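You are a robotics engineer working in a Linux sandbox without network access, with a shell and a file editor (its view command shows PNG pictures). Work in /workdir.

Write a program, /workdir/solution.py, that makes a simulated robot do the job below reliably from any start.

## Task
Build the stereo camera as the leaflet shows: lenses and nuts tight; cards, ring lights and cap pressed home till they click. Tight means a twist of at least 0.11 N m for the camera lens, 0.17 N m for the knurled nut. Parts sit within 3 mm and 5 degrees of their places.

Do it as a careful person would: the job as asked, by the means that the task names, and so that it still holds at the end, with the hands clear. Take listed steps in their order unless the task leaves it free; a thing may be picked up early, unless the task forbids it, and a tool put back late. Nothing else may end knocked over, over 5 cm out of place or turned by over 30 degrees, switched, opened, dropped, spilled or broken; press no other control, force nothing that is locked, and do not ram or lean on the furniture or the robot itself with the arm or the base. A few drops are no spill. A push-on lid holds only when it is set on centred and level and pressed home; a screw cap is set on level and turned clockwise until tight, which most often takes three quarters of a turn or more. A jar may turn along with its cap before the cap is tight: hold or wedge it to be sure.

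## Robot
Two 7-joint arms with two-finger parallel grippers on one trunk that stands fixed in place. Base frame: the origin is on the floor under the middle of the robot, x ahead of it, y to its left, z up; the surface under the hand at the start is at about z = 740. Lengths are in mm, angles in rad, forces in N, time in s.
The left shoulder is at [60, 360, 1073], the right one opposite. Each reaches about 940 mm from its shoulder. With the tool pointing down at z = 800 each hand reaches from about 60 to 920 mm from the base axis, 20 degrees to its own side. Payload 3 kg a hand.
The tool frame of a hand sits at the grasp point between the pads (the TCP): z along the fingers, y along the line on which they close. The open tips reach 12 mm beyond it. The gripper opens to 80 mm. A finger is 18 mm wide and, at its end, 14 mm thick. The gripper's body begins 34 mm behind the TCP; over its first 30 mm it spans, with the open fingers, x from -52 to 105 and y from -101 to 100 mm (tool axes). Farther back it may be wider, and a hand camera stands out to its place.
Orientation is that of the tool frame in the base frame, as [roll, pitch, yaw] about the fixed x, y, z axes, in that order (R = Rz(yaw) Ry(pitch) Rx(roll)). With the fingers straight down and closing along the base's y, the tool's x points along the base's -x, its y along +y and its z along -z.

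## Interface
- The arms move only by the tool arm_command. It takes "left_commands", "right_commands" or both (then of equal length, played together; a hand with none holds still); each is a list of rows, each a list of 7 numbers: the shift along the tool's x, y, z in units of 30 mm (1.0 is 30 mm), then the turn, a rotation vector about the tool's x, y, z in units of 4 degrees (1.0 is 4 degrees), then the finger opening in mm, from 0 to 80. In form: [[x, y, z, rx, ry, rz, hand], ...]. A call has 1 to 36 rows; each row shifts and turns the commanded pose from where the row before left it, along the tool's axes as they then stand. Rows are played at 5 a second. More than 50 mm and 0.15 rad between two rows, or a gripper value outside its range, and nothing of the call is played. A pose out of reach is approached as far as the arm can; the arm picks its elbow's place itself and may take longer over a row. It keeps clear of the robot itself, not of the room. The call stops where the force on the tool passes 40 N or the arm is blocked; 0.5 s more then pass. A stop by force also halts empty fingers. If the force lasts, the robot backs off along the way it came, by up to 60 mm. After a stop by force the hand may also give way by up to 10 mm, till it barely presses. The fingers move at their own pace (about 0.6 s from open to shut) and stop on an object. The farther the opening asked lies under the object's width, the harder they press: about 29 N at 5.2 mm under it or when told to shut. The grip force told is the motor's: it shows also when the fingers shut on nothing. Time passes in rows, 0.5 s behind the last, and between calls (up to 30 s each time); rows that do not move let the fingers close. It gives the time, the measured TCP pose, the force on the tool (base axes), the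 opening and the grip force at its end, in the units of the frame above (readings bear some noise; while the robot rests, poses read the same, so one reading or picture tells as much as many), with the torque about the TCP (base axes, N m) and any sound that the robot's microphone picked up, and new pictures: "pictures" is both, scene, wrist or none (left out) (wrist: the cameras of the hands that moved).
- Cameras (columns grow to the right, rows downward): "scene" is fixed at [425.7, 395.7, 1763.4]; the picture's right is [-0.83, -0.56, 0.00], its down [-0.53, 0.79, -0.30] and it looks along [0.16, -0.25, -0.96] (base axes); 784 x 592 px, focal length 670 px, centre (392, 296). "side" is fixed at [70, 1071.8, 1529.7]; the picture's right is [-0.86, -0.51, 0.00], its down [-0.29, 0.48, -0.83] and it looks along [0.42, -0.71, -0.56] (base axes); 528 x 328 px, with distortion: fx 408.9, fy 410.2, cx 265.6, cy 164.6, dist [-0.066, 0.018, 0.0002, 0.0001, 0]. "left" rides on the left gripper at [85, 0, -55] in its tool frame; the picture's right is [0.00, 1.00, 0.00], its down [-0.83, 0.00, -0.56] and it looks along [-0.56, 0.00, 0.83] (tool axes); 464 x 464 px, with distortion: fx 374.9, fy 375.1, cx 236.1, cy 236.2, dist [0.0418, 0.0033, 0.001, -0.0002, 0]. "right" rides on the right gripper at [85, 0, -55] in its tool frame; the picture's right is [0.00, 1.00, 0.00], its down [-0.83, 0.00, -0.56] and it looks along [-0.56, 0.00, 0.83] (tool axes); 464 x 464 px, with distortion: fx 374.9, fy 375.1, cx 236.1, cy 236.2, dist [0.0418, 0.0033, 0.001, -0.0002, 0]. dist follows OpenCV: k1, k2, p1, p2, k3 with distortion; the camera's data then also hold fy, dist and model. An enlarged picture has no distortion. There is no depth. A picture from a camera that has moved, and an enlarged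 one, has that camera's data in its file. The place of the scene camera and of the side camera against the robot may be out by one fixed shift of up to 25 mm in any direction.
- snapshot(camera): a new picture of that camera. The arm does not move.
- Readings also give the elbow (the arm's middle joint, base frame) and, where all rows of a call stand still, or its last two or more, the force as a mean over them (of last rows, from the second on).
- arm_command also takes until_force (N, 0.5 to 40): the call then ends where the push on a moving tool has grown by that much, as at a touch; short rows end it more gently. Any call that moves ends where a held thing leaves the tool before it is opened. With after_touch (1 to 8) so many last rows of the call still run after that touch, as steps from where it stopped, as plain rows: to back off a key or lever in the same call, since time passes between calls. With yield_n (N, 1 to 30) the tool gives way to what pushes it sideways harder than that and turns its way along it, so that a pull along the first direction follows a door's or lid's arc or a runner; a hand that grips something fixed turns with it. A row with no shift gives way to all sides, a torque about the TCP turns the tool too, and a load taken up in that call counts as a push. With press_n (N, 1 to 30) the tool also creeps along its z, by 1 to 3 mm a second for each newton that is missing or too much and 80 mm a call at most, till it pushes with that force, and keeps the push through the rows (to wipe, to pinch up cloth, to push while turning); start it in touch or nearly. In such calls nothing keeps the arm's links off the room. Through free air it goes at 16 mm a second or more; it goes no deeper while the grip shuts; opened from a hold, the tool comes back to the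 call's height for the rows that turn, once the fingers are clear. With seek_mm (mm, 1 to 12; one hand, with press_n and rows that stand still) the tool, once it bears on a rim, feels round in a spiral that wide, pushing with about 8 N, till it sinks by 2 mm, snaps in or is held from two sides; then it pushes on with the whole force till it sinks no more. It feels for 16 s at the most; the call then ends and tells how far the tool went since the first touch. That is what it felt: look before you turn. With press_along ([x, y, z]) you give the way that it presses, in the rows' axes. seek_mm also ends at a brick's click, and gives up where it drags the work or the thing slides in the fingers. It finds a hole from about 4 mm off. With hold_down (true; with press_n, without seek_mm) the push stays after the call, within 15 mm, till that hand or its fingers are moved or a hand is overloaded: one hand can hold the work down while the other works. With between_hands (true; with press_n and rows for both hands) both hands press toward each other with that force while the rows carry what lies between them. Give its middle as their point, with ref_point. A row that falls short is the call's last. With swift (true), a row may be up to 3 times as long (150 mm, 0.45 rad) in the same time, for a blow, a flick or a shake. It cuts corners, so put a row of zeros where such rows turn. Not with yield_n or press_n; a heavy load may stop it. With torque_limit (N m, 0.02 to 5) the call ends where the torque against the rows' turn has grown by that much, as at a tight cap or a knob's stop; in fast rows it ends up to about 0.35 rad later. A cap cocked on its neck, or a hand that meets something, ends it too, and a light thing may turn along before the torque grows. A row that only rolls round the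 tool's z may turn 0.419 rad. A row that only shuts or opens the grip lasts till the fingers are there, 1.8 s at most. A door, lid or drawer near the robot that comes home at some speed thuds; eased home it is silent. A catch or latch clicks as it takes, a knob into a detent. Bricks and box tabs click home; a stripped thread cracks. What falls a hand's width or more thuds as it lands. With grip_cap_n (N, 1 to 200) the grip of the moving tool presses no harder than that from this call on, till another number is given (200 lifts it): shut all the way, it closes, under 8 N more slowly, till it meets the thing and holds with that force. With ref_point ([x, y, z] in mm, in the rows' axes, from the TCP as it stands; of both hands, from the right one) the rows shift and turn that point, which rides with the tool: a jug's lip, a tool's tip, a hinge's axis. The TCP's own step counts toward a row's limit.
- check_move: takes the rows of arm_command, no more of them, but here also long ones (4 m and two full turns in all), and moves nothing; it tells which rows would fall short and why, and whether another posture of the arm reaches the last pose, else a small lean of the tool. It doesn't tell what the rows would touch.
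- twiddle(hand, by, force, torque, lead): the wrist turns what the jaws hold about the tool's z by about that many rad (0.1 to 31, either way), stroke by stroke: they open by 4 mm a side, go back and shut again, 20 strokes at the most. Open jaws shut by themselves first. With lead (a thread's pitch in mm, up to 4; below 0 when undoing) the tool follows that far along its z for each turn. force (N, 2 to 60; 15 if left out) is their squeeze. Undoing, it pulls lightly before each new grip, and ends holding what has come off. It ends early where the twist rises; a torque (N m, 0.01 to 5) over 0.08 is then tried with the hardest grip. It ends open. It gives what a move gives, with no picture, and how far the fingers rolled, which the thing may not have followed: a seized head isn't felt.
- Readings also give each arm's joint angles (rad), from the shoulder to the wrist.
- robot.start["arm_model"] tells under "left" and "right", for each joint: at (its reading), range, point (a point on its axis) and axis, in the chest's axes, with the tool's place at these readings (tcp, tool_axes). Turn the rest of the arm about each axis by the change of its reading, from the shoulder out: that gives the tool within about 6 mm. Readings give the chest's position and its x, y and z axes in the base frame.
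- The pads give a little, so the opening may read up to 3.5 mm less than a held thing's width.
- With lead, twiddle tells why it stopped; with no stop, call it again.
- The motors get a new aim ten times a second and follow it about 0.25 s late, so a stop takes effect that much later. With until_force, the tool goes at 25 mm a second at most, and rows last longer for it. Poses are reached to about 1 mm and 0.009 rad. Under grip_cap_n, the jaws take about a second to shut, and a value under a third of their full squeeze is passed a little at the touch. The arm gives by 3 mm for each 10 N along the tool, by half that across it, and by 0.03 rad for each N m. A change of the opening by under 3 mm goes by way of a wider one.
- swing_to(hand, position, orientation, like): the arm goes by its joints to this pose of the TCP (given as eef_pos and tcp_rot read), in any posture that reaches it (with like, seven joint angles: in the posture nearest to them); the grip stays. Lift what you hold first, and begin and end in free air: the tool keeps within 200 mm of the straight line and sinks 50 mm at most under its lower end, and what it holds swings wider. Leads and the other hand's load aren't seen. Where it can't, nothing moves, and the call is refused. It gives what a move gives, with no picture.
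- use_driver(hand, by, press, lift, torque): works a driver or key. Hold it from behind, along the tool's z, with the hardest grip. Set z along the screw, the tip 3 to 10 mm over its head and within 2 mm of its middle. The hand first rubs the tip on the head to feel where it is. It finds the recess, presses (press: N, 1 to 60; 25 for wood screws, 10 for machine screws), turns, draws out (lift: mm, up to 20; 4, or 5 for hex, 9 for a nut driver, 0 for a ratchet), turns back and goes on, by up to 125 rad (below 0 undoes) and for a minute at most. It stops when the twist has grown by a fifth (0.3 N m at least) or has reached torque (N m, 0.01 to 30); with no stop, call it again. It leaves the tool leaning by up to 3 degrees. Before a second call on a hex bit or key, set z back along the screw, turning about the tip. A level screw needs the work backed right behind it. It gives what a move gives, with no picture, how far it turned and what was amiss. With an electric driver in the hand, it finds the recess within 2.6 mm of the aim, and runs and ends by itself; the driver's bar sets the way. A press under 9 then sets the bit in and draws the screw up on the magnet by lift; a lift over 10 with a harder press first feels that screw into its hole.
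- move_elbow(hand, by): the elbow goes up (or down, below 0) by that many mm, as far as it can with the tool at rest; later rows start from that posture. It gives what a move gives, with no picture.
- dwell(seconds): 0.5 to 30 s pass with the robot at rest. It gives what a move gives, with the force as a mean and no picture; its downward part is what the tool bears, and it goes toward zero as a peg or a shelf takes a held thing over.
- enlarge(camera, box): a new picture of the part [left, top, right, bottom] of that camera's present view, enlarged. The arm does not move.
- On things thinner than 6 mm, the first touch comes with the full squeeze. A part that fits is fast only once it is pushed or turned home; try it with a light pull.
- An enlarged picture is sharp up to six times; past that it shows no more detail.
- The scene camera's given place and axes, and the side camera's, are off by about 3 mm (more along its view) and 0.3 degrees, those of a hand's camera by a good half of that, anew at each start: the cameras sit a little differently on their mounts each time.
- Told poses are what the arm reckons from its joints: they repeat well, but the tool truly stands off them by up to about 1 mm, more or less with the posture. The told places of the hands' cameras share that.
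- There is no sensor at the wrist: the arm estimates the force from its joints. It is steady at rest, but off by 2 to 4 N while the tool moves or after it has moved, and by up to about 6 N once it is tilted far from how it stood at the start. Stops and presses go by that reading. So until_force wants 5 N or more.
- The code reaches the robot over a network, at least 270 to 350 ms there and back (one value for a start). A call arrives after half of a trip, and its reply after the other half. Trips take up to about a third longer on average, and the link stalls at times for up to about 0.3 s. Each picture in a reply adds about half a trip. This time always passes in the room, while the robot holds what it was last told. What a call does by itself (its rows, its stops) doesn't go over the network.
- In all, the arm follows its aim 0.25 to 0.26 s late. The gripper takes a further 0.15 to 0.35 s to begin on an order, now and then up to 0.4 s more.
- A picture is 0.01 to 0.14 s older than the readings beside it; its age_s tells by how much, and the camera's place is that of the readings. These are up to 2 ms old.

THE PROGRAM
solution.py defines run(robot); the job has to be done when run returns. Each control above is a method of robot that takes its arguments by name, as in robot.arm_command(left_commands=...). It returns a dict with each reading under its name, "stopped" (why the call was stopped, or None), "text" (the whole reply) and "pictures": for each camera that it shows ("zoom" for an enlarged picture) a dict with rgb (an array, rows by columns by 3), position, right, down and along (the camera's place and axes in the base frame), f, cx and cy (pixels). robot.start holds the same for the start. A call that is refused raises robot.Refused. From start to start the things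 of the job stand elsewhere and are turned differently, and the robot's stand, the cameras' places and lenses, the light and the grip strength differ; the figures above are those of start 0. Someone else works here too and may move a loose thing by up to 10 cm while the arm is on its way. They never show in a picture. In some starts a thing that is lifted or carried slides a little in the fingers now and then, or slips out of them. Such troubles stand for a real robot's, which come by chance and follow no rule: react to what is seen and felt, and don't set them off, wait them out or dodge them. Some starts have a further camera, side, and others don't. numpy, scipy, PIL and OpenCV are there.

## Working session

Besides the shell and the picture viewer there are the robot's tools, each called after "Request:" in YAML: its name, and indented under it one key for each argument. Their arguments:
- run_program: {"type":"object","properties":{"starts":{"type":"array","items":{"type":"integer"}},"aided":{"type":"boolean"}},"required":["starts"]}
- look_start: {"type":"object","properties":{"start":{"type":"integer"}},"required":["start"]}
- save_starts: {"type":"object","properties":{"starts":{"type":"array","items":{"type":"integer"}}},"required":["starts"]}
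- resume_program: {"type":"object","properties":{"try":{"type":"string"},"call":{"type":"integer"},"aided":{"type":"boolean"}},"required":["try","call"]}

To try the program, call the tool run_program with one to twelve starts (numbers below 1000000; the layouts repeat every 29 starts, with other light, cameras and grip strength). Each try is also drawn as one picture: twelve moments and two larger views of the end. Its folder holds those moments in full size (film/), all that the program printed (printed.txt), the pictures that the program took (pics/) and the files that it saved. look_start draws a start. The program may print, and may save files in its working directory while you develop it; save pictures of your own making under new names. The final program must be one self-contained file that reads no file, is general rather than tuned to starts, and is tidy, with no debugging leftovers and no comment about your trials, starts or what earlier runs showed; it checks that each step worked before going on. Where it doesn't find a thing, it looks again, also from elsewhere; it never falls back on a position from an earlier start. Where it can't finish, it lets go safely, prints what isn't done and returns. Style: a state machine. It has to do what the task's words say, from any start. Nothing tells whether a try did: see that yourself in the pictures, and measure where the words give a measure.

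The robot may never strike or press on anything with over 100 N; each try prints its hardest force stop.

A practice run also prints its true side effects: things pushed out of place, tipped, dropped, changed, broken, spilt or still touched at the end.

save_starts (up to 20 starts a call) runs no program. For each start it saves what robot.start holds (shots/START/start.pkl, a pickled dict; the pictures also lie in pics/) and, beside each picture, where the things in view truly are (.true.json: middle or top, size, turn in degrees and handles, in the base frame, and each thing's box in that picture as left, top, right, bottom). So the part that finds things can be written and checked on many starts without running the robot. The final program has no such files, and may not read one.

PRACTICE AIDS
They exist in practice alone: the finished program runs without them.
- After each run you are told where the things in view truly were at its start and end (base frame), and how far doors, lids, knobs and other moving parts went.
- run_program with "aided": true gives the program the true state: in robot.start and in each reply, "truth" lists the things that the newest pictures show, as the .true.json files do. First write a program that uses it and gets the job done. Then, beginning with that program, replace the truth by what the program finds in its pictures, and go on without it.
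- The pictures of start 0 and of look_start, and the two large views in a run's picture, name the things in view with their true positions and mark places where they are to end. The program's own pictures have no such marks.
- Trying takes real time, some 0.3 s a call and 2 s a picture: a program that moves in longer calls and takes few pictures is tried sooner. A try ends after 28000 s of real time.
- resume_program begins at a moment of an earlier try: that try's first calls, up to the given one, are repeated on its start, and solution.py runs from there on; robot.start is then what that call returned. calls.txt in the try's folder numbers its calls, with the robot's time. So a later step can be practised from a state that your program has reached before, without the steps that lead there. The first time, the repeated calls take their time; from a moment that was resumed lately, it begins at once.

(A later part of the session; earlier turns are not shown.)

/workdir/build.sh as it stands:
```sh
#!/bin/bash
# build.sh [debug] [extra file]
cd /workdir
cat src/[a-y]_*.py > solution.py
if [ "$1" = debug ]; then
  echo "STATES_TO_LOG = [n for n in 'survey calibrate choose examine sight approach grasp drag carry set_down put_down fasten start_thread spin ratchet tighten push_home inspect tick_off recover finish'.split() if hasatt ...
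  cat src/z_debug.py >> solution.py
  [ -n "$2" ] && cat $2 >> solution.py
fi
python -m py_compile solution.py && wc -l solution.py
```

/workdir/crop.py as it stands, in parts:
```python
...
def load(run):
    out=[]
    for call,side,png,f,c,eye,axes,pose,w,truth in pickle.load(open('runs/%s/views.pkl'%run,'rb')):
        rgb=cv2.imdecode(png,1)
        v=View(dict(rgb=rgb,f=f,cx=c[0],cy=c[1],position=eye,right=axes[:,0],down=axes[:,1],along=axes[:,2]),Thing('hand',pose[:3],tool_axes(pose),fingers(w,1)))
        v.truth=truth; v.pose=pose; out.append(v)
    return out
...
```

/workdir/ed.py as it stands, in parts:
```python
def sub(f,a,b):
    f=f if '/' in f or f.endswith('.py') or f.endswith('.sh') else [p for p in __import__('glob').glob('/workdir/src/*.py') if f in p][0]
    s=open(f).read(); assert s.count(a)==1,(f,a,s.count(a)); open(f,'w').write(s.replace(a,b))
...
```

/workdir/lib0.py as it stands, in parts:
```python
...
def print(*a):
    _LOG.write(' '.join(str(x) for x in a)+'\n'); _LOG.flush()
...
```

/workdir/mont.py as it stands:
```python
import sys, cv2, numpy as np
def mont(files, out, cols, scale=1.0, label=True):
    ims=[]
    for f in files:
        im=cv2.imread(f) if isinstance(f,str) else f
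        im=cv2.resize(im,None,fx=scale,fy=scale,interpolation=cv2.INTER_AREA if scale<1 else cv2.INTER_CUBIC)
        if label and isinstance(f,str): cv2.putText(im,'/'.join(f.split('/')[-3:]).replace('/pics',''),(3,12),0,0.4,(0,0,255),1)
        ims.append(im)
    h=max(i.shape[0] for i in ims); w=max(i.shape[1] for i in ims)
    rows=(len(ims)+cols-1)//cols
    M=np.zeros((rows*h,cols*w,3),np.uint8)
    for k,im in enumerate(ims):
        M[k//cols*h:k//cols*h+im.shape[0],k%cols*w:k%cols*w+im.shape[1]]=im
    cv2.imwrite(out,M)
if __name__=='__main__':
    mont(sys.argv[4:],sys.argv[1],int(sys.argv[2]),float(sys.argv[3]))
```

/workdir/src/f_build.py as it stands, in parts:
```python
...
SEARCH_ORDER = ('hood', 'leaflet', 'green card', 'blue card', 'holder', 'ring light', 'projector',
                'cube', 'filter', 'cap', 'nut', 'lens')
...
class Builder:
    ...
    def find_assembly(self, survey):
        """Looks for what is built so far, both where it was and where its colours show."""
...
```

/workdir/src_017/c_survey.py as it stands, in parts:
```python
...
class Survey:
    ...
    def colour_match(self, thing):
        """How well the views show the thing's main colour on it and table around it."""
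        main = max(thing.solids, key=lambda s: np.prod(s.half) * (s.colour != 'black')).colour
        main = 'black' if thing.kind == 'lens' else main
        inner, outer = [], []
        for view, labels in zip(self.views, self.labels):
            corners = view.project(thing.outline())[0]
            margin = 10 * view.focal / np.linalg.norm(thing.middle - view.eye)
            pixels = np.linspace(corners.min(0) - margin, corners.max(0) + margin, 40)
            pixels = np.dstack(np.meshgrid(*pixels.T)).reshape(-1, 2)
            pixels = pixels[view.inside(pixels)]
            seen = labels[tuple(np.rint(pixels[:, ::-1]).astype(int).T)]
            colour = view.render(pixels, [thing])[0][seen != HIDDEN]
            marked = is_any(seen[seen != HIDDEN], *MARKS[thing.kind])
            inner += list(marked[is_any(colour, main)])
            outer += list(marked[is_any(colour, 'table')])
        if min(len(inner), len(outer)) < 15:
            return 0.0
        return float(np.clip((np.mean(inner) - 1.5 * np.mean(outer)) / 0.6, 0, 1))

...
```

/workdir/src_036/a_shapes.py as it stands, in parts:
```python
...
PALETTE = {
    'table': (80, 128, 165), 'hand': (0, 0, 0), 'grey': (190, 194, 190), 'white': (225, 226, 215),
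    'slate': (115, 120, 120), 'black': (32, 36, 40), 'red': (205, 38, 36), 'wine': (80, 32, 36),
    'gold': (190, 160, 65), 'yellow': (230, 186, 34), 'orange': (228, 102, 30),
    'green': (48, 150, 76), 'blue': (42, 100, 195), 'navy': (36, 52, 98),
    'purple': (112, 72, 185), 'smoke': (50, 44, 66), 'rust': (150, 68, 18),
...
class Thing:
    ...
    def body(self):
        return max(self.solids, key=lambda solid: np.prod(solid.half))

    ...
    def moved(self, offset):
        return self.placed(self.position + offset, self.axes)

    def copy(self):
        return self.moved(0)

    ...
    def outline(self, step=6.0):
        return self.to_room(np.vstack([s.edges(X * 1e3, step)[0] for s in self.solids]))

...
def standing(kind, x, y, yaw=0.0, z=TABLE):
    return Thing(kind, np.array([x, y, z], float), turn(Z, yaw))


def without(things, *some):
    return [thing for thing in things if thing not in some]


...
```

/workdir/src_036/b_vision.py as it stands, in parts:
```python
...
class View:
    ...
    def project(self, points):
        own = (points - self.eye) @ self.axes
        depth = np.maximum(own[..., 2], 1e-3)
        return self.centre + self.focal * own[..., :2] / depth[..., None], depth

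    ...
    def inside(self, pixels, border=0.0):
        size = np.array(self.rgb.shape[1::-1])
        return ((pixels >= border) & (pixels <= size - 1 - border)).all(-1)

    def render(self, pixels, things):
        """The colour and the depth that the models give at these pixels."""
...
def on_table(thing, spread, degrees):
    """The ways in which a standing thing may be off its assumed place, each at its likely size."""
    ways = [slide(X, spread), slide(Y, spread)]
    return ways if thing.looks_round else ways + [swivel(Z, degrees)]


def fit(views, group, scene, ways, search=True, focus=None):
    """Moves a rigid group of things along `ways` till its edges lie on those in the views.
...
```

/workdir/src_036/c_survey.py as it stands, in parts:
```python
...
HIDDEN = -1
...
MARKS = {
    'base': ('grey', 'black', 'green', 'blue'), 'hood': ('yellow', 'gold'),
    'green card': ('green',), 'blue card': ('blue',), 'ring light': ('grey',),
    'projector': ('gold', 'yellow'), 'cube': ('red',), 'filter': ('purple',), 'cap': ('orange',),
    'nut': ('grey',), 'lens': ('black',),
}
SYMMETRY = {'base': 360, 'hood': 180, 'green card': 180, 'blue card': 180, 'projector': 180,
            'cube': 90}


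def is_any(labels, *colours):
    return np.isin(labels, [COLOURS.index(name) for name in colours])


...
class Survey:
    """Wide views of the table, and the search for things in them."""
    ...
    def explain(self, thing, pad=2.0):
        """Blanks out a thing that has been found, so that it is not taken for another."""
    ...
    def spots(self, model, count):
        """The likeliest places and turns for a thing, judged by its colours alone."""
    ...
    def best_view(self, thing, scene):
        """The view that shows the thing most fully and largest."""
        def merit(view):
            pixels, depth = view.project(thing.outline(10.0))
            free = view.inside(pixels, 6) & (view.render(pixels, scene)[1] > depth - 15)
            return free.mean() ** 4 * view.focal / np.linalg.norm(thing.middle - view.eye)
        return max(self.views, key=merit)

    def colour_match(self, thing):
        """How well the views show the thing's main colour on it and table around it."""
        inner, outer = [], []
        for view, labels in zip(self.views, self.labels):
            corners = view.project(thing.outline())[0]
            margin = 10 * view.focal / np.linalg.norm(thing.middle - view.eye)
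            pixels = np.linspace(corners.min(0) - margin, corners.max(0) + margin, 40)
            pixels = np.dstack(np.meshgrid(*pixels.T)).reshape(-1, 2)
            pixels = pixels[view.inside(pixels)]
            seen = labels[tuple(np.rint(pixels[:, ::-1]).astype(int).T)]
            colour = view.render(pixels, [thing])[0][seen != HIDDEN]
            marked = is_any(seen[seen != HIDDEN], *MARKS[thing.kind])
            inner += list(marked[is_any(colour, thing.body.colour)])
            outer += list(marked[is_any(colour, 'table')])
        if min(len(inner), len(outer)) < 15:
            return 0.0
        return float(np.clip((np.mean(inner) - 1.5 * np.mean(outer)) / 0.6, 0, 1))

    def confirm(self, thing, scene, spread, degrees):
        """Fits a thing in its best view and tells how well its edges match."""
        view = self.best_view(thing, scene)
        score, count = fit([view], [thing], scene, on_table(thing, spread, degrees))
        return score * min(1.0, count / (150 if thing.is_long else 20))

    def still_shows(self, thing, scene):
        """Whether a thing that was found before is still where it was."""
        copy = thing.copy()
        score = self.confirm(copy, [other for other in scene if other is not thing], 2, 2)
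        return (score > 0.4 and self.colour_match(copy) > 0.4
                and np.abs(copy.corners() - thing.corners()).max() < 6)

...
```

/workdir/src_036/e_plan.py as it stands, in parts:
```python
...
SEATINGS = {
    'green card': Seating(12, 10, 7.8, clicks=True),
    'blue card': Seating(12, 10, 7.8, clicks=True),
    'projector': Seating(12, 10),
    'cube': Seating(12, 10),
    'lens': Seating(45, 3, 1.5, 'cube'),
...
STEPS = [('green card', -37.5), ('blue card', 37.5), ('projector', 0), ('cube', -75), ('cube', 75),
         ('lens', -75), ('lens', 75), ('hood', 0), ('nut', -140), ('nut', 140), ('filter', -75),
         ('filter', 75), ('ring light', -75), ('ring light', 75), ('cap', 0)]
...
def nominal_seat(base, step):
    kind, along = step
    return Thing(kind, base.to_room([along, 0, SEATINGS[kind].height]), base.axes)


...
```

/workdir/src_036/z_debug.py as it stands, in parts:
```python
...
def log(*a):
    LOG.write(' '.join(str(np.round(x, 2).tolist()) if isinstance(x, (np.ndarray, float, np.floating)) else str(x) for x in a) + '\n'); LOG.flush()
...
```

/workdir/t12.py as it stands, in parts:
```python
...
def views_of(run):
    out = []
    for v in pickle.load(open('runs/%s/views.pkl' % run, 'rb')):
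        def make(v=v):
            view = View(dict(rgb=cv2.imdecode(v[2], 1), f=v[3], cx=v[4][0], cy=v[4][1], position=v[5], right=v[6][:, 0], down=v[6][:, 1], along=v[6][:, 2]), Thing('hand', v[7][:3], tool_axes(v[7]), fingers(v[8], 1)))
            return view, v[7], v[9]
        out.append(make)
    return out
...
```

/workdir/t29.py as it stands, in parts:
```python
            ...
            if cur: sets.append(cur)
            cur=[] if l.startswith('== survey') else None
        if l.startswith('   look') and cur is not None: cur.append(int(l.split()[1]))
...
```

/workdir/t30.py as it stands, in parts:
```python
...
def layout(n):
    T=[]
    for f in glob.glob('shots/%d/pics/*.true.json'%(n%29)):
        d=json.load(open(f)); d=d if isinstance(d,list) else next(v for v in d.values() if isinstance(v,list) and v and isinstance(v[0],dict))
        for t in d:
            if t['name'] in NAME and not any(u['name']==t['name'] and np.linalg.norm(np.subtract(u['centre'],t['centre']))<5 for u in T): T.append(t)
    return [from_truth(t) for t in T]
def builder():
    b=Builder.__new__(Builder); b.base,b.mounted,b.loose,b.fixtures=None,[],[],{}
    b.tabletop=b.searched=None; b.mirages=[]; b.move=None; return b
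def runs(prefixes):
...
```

```bash
cd /workdir && cat > t31.py <<'EOF'
from t30 import *
ims=[]
for r in sys.argv[1:]:
    n=int(r.split('start')[1]); V=views_of(r); views=[V[k]()[0] for k in range(6)]; T=layout(n)
    S=Survey(views)
    for u in T:
        if u.kind!='lens': continue
        for v,l in zip(views,S.labels):
            p,d=v.project(u.middle)
            if v.inside(p,10):
                x,y=np.clip(p.astype(int),45,419)
                a=v.rgb[y-45:y+45,x-45:x+45,::-1]; b=np.array(list(PALETTE.values()),np.uint8)[:,::-1][l[y-45:y+45,x-45:x+45]]
                im=cv2.resize(np.vstack([a,b]),None,fx=1.6,fy=1.6,interpolation=cv2.INTER_NEAREST); cv2.putText(im,str(n),(2,12),0,.45,(0,255,255),1); ims.append(im)
while len(ims)%9: ims.append(0*ims[0])
cv2.imwrite('v/a.png',np.vstack([np.hstack(ims[i:i+9]) for i in range(0,len(ims),9)]))
EOF
python t31.py 038_start136 038_start138 037_start119 036_start114 019_start3 038_start131
```

```text
(no output)
```

View /workdir/v/a.png

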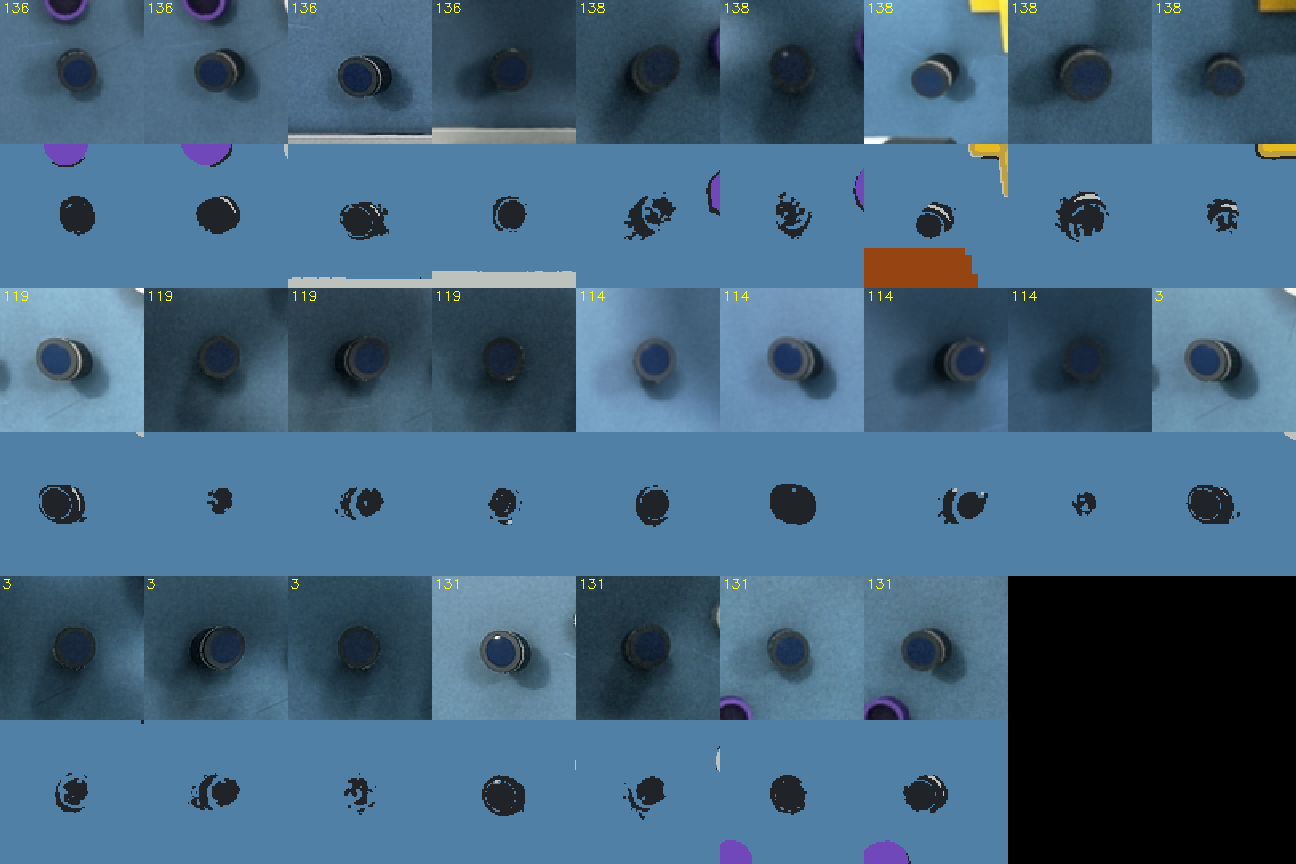

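```bash
cd /workdir && cat > t32.py <<'EOF'
# cache the state of each first survey just before the lens search, then list lens candidates
from t30 import *
import dev
def before_lens(views):
    b=builder(); S=Survey(views); b.searched=b.tabletop=S.tabletop; b.find_assembly(S); S.explain(b.base)
    for kind in SEARCH_ORDER[:-1]: (b.find_standing if kind in SEATINGS else b.find_fixture)(S,kind)
    return b,S
if __name__=='__main__':
  for r in sys.argv[1:]:
    n=int(r.split('start')[1]); V=views_of(r); views=[V[k]()[0] for k in range(6)]; T=layout(n)
    b,S=before_lens(views); m=standing('lens',0,0); print(r)
    for place,_ in S.spots(m,7):
        t=m.moved([*place,0]); sc=S.confirm(t,b.scene,6,8)
        e=min(np.linalg.norm(u.position[:2]-t.position[:2]) for u in T if u.kind=='lens')
        each=[]
        for v in views:
            c=t.copy(); s,k=fit([v],[c],b.scene,on_table(c,3,0)); each.append('%.2f/%d'%(s,k) if k else '')
        print('   ',place,t.position[:2].round(),'e%.0f edge %.2f colour %.2f'%(e,sc,S.colour_match(t)),each)
EOF
python t32.py 038_start136 038_start138 037_start119 036_start114 019_start3
```

```text
038_start136
    [ 648. -300.] [ 648. -300.] e4 edge 0.79 colour 1.00 ['', '', '', '0.79/92', '', '0.89/90']
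    [596. -44.] [593. -44.] e4 edge 0.57 colour 0.62 ['', '', '0.96/89', '0.00/3', '', '0.57/86']
    [904. 144.] [914. 142.] e370 edge 0.14 colour 0.11 ['', '0.14/96', '0.13/78', '', '', '']
    [928. 124.] [918. 113.] e360 edge 0.54 colour 0.70 ['', '1.00/9', '', '', '0.00/2', '']
    [888. 180.] [898. 179.] e378 edge 0.10 colour 0.07 ['', '0.18/104', '0.16/87', '', '', '']
038_start138
    [772. -44.] [772. -42.] e1 edge 0.66 colour 0.77 ['', '', '0.79/84', '0.76/40', '0.66/106', '0.53/86']
    [ 492. -156.] [ 492. -157.] e3 edge 0.51 colour 0.59 ['', '', '', '0.61/92', '', '0.51/89']
    [752. 104.] [748. 109.] e152 edge 0.23 colour 0.38 ['', '0.20/86', '0.19/36', '', '', '0.30/50']
    [744.  60.] [737.  61.] e108 edge 0.54 colour 0.85 ['', '0.00/7', '0.29/22', '', '0.21/51', '0.58/20']
    [748. 176.] [747. 178.] e220 edge 0.14 colour 0.25 ['0.21/20', '0.14/87', '0.08/39', '', '', '0.08/31']
    [748. 132.] [748. 134.] e177 edge 0.14 colour 0.33 ['', '0.14/89', '0.09/39', '', '', '0.13/30']
    [944. -32.] [939. -28.] e167 edge 0.04 colour 0.45 ['', '', '', '', '0.04/91', '0.06/66']
037_start119
    [548. -60.] [546. -56.] e3 edge 0.57 colour 0.54 ['', '', '0.94/90', '0.00/5', '', '0.57/90']
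    [ 544. -132.] [ 543. -133.] e2 edge 0.61 colour 0.23 ['', '', '', '0.65/91', '', '0.61/96']
    [ 852. -504.] [ 845. -515.] e486 edge 0.28 colour 0.41 ['', '', '', '0.27/85', '', '']
    [1088.  -72.] [1095.  -67.] e547 edge 0.03 colour 0.48 ['', '', '', '', '0.05/57', '']
    [ 724. -508.] [ 723. -504.] e413 edge 0.21 colour 0.27 ['', '', '', '0.21/87', '', '']
    [1056.  -76.] [1058.  -73.] e510 edge 0.04 colour 0.54 ['', '', '', '', '0.04/53', '']
    [ 628. -504.] [ 634. -505.] e383 edge 0.18 colour 0.19 ['', '', '', '0.19/81', '', '']
036_start114
    [ 536. -312.] [ 534. -310.] e2 edge 0.58 colour 0.96 ['', '', '', '0.58/93', '', '0.78/90']
    [ 556. -100.] [ 554. -102.] e3 edge 0.32 colour 0.34 ['', '', '1.00/17', '0.47/90', '', '0.32/102']
019_start3
    [548. -60.] [547. -56.] e2 edge 0.67 colour 0.72 ['', '', '0.95/90', '0.00/7', '', '0.67/90']
    [ 848. -504.] [ 845. -514.] e485 edge 0.22 colour 0.70 ['', '', '', '0.22/58', '', '']
    [ 544. -132.] [ 544. -133.] e2 edge 0.63 colour 0.40 ['', '', '', '0.73/90', '', '0.63/96']
    [1088.  -76.] [1095.  -69.] e546 edge 0.04 colour 0.42 ['', '', '', '', '0.04/57', '']
    [ 804. -508.] [ 803. -505.] e454 edge 0.31 colour 0.03 ['', '', '', '0.31/86', '', '']
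    [1064.  -76.] [1068.  -72.] e519 edge 0.05 colour 0.67 ['', '', '', '', '0.07/54', '']
    [ 728. -508.] [ 727. -505.] e415 edge 0.20 colour 0.18 ['', '', '', '0.20/89', '', '']
```

```bash
cd /workdir && cat > t33.py <<'EOF'
# candidates of every kind in the first surveys -> /tmp/cands_*.pkl  (kind, true?, edge, count, colour, colour with navy, run)
from t30 import *
rows=[]
def cm(S,thing,extra):
    inner, outer = [], []
    for view, labels in zip(S.views, S.labels):
        corners = view.project(thing.outline())[0]
        margin = 10 * view.focal / np.linalg.norm(thing.middle - view.eye)
        pixels = np.linspace(corners.min(0) - margin, corners.max(0) + margin, 40)
        pixels = np.dstack(np.meshgrid(*pixels.T)).reshape(-1, 2)
        pixels = pixels[view.inside(pixels)]
        seen = labels[tuple(np.rint(pixels[:, ::-1]).astype(int).T)]
        colour = view.render(pixels, [thing])[0][seen != HIDDEN]
        marked = is_any(seen[seen != HIDDEN], *MARKS[thing.kind])
        inner += list(marked[is_any(colour, *extra)]); outer += list(marked[is_any(colour, 'table')])
    if min(len(inner), len(outer)) < 15: return 0.0
    return float(np.clip((np.mean(inner) - 1.5 * np.mean(outer)) / 0.6, 0, 1))
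for r,n,views in runs(sys.argv[2:]):
    T=layout(n); b=builder(); S=Survey(views); b.searched=b.tabletop=S.tabletop; b.find_assembly(S); S.explain(b.base)
    for kind in SEARCH_ORDER:
        if kind in ('ring light','filter','cap','nut','lens'):
            m=standing(kind,0,0)
            for place,_ in S.spots(m,5):
                t=m.moved([*place,0]); v=S.best_view(t,b.scene); sc,k=fit([v],[t],b.scene,on_table(t,6,8))
                e=min(np.linalg.norm(u.position[:2]-t.position[:2]) for u in T if u.kind==kind)
                rows.append((kind,e,sc,k,cm(S,t,[t.body.colour]),cm(S,t,[t.body.colour,'navy']),cm(S,t,['navy']),r,t.position[:2].round()))
        (b.find_standing if kind in SEATINGS else b.find_fixture)(S,kind)
pickle.dump(rows,open('/tmp/cands_%s.pkl'%sys.argv[1],'wb'))
EOF
export OMP_NUM_THREADS=1; (python t33.py a 038 037 036 035 & python t33.py b 031 030 028 024 019; wait)
cat > t34.py <<'EOF'
import pickle,numpy as np
R=sum([pickle.load(open('/tmp/cands_%s.pkl'%k,'rb')) for k in 'ab'],[])
for kind in ('ring light','filter','cap','nut','lens'):
    t=[r for r in R if r[0]==kind and r[1]<12]; f=[r for r in R if r[0]==kind and r[1]>30]
    print(kind,len(t),len(f),'count true pct',np.percentile([r[3] for r in t],[0,2,10,50]))
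    for name,fn in (('now',lambda r:r[4]*np.sqrt(r[2]*min(1,r[3]/20))),('c50',lambda r:r[4]*np.sqrt(r[2]*min(1,r[3]/50))),('navy+c50',lambda r:r[5]*np.sqrt(r[2]*min(1,r[3]/50))),('navyonly',lambda r:r[6]*np.sqrt(r[2]*min(1,r[3]/50)))):
        if 'navy' in name and kind!='lens': continue
        print('   ',name,'true',np.sort([fn(r) for r in t])[:9].round(2),'false',np.sort([fn(r) for r in f])[-9:].round(2))
EOF
python t34.py
```

```text
ring light 221 277 count true pct [114. 118. 120. 134.]
    now true [0.22 0.27 0.32 0.38 0.41 0.44 0.48 0.55 0.63] false [0.46 0.49 0.49 0.5  0.5  0.51 0.52 0.53 0.63]
    c50 true [0.22 0.27 0.32 0.38 0.41 0.44 0.48 0.55 0.63] false [0.41 0.41 0.42 0.42 0.42 0.42 0.45 0.49 0.53]
filter 305 60 count true pct [77. 80. 84. 89.]
    now true [0.04 0.1  0.74 0.75 0.77 0.77 0.78 0.79 0.8 ] false [0.   0.   0.   0.   0.   0.02 0.02 0.03 0.03]
    c50 true [0.04 0.1  0.74 0.75 0.77 0.77 0.78 0.79 0.8 ] false [0.   0.   0.   0.   0.   0.02 0.02 0.03 0.03]
cap 102 0 count true pct [22. 25. 26. 30.]
    now true [0.19 0.19 0.31 0.42 0.54 0.61 0.65 0.7  0.7 ] false []
    c50 true [0.14 0.14 0.23 0.33 0.42 0.49 0.49 0.49 0.51] false []
nut 200 300 count true pct [32. 33. 35. 37.]
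    now true [0.77 0.8  0.84 0.84 0.85 0.86 0.86 0.86 0.87] false [0.66 0.66 0.67 0.68 0.69 0.69 0.69 0.71 0.71]
    c50 true [0.69 0.72 0.73 0.73 0.73 0.75 0.75 0.75 0.75] false [0.47 0.49 0.49 0.49 0.49 0.49 0.49 0.49 0.51]
lens 201 238 count true pct [81. 82. 86. 91.]
    now true [0.11 0.12 0.18 0.19 0.25 0.3  0.31 0.33 0.33] false [0.45 0.45 0.46 0.46 0.51 0.51 0.62 0.63 0.63]
    c50 true [0.11 0.12 0.18 0.19 0.25 0.3  0.31 0.33 0.33] false [0.39 0.39 0.4  0.4  0.4  0.41 0.44 0.46 0.51]
    navy+c50 true [0.19 0.33 0.34 0.36 0.4  0.51 0.52 0.54 0.54] false [0.37 0.4  0.4  0.4  0.4  0.43 0.45 0.46 0.52]
    navyonly true [0.08 0.41 0.57 0.61 0.63 0.64 0.65 0.66 0.67] false [0.4  0.4  0.41 0.41 0.42 0.42 0.44 0.49 0.52]
```

```bash
cd /workdir && cat >> t34.py <<'EOF'
t=[r for r in R if r[0]=='lens' and r[1]<12]; f=[r for r in R if r[0]=='lens' and r[1]>30]
for c in (20,30,50,80):
    fn=lambda r:r[6]*np.sqrt(r[2]*min(1,r[3]/c))
    print(c,'true',np.sort([fn(r) for r in t])[:9].round(2),'false',np.sort([fn(r) for r in f])[-9:].round(2))
fn=lambda r:r[6]*np.sqrt(r[2]*min(1,r[3]/20))
for r in sorted(t,key=fn)[:4]+sorted(f,key=fn)[-8:]: print(np.round(r[1:7],2),r[7:])
for kind in ('ring light','nut','cap'):
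    fn=lambda r:r[4]*np.sqrt(r[2]*min(1,r[3]/20))
    for r in sorted([r for r in R if r[0]==kind and r[1]<12],key=fn)[:4]+sorted([r for r in R if r[0]==kind and r[1]>30],key=fn)[-4:]: print(kind,np.round(r[1:5],2),r[7:])
EOF
python t34.py | tail -38
```

```text
    navy+c50 true [0.19 0.33 0.34 0.36 0.4  0.51 0.52 0.54 0.54] false [0.37 0.4  0.4  0.4  0.4  0.43 0.45 0.46 0.52]
    navyonly true [0.08 0.41 0.57 0.61 0.63 0.64 0.65 0.66 0.67] false [0.4  0.4  0.41 0.41 0.42 0.42 0.44 0.49 0.52]
20 true [0.08 0.41 0.57 0.61 0.63 0.64 0.65 0.66 0.67] false [0.42 0.43 0.43 0.44 0.46 0.57 0.63 0.73 0.75]
30 true [0.08 0.41 0.57 0.61 0.63 0.64 0.65 0.66 0.67] false [0.42 0.42 0.43 0.44 0.46 0.47 0.51 0.63 0.67]
50 true [0.08 0.41 0.57 0.61 0.63 0.64 0.65 0.66 0.67] false [0.4  0.4  0.41 0.41 0.42 0.42 0.44 0.49 0.52]
80 true [0.08 0.41 0.57 0.61 0.63 0.64 0.65 0.66 0.67] false [0.32 0.33 0.34 0.34 0.35 0.37 0.37 0.38 0.41]
[ 11.33   0.13 102.     0.69   0.55   0.23] ('030_start210', array([ 897., -181.]))
[ 2.23  0.51 88.    0.46  0.51  0.57] ('035_start51', array([ 494., -154.]))
[  2.94   0.32 102.     0.34   0.59   1.  ] ('036_start114', array([ 554., -102.]))
[ 1.38  0.51 96.    0.15  0.47  0.85] ('028_start177', array([ 544., -133.]))
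[3.6137e+02 1.8000e-01 4.5000e+01 7.5000e-01 9.8000e-01 1.0000e+00] ('028_start184', array([725.,  88.]))
[4.2968e+02 2.5000e-01 2.8000e+01 7.3000e-01 7.7000e-01 8.8000e-01] ('030_start192', array([ 826., -640.]))
[3.621e+02 1.900e-01 5.100e+01 5.700e-01 7.900e-01 1.000e+00] ('024_start10', array([729.,  88.]))
[5.1839e+02 2.1000e-01 3.1000e+01 6.7000e-01 8.5000e-01 1.0000e+00] ('024_start13', array([ 821., -647.]))
[4.3728e+02 3.4000e-01 1.9000e+01 8.1000e-01 8.4000e-01 1.0000e+00] ('038_start134', array([ 810., -657.]))
[4.9543e+02 3.9000e-01 2.0000e+01 1.0000e+00 1.0000e+00 1.0000e+00] ('038_start135', array([ 826., -643.]))
[107.71   0.54  22.     0.85   0.89   1.  ] ('038_start138', array([737.,  61.]))
[107.75   0.62  24.     0.8    0.83   0.95] ('036_start109', array([737.,  61.]))
ring light [1.027e+01 1.100e-01 1.480e+02 6.700e-01] ('028_start185', array([ 816., -217.]))
ring light [7.72e+00 1.30e-01 1.47e+02 7.50e-01] ('037_start127', array([ 819., -226.]))
ring light [  7.93   0.15 147.     0.82] ('035_start265', array([ 827., -238.]))
ring light [  8.07   0.15 138.     0.98] ('036_start110', array([ 560., -370.]))
ring light [5.9809e+02 2.8000e-01 2.5000e+01 9.7000e-01] ('035_start57', array([1024.,  232.]))
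ring light [4.2739e+02 2.7000e-01 2.2000e+01 1.0000e+00] ('037_start128', array([1017.,  233.]))
ring light [3.9266e+02 2.8000e-01 6.9000e+01 1.0000e+00] ('030_start205', array([1084.,  -26.]))
ring light [423.89   0.62  13.     1.  ] ('030_start186', array([1011.,  233.]))
nut [ 1.3   0.59 41.    1.  ] ('030_start186', array([691., 352.]))
nut [ 2.12  0.63 41.    1.  ] ('019_start12', array([691., 353.]))
nut [ 4.22  0.7  43.    1.  ] ('030_start217', array([692., 369.]))
nut [ 3.72  0.71 41.    1.  ] ('038_start137', array([793., 459.]))
nut [449.26   0.48  22.     1.  ] ('036_start110', array([1135.,  223.]))
nut [5.8313e+02 4.8000e-01 2.1000e+01 1.0000e+00] ('028_start178', array([1142., -145.]))
nut [5.7992e+02 5.3000e-01 1.9000e+01 1.0000e+00] ('031_start236', array([1138., -143.]))
nut [448.45   0.59  17.     1.  ] ('035_start52', array([1134.,  223.]))
cap [ 1.4   1.   28.    0.19] ('038_start133', array([ 606., -360.]))
cap [ 2.76  1.   27.    0.19] ('024_start17', array([ 609., -362.]))
cap [ 1.74  1.   27.    0.31] ('031_start249', array([ 608., -363.]))
cap [ 4.58  1.   30.    0.42] ('036_start114', array([511.,  65.]))
```

```bash
cd /workdir && cp -r src src_038 && python - <<'EOF'
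from ed import *
sub('src/c_survey.py', """            'cube': 90}
""", """            'cube': 90}
# The edge points that a sighting needs to count in full, where shadows or paper look much alike.
FULL_SIGHTING = {'base': 150, 'hood': 150, 'ring light': 70, 'lens': 70, 'nut': 30}
""")
sub('src/c_survey.py', "return score * min(1.0, count / (150 if thing.is_long else 20))", "return score * min(1.0, count / FULL_SIGHTING.get(thing.kind, 20))")
sub('src/c_survey.py', """        inner, outer = [], []
        for view, labels in zip(self.views, self.labels):
            corners""", """        inner, outer = [], []
        main = 'navy' if thing.kind == 'lens' and thing.lean < 4 else thing.body.colour
        for view, labels in zip(self.views, self.labels):
            corners""")
sub('src/c_survey.py', "inner += list(marked[is_any(colour, thing.body.colour)])", "inner += list(marked[is_any(colour, main)])")
EOF
export OMP_NUM_THREADS=1; (python t30.py 038 037 036 035 > /tmp/a.txt 2>&1 &  python t30.py 031 030 028 024 019 > /tmp/b.txt 2>&1; wait); cat /tmp/a.txt /tmp/b.txt
```

```text
038_start132 16 [] ['hood at [919. 130.] e13']
038_start133 16 [] ['cap? at [ 604. -360.] e3']
2 of 48
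024_start17 16 [] ['cap? at [ 608. -364.] e3']
1 of 52
```

```bash
cd /workdir && cat > t35.py <<'EOF'
# later surveys: do the parts that were on the map still show?
from t30 import *
KIND={k[:5]:k for k in list(SEATINGS)+['base']}
tot=bad=0
for p in sys.argv[1:]:
  for f in sorted(glob.glob('runs/%s_*/log.txt'%p)):
    r=f.split('/')[1]; V=views_of(r); looks=[]; k=0; first=True
    for l in open(f):
        if l.startswith('== survey'): looks=[]; k=int(l.split()[3])
        if l.startswith('   look'): looks.append(int(l.split()[1]))
        if l.startswith('   found'):
            if first: first=False; continue
            F=[(KIND[n],x,y,a) for n,x,y,a in ast.literal_eval(l[9:l.index(' missing')]) if n in KIND]
            things=[standing(n,x,y,a,745 if 'card' in n else 740) for n,x,y,a in F]
            base=[t for t in things if t.kind=='base']
            if not base: continue
            asm=base+[nominal_seat(base[0],s) for s in STEPS[:k]]; scene=asm+without(things,*base)
            S=Survey([V[i]()[0] for i in looks[:6]])
            for t in asm: S.explain(t)
            for t in things:
                if t.kind in ('lens','nut','ring light'):
                    tot+=1
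                    if not S.still_shows(t,scene):
                        c=t.copy(); bad+=1; print(r,k,t.kind,t.position[:2],'%.2f %.2f'%(S.confirm(c,without(scene,t),2,2),S.colour_match(c)),np.abs(c.position-t.position).max().round(1),flush=True)
print(bad,'of',tot)
EOF
export OMP_NUM_THREADS=1; (python t35.py 038 037 > /tmp/a.txt 2>&1 &  python t35.py 036 031 > /tmp/b.txt 2>&1; wait); cat /tmp/a.txt /tmp/b.txt
```

```text
0 of 130
0 of 179
```

```bash
cd /workdir; awk 'length>100' src/[a-y]_*.py; ./build.sh debug
```

```text
2503 solution.py
```

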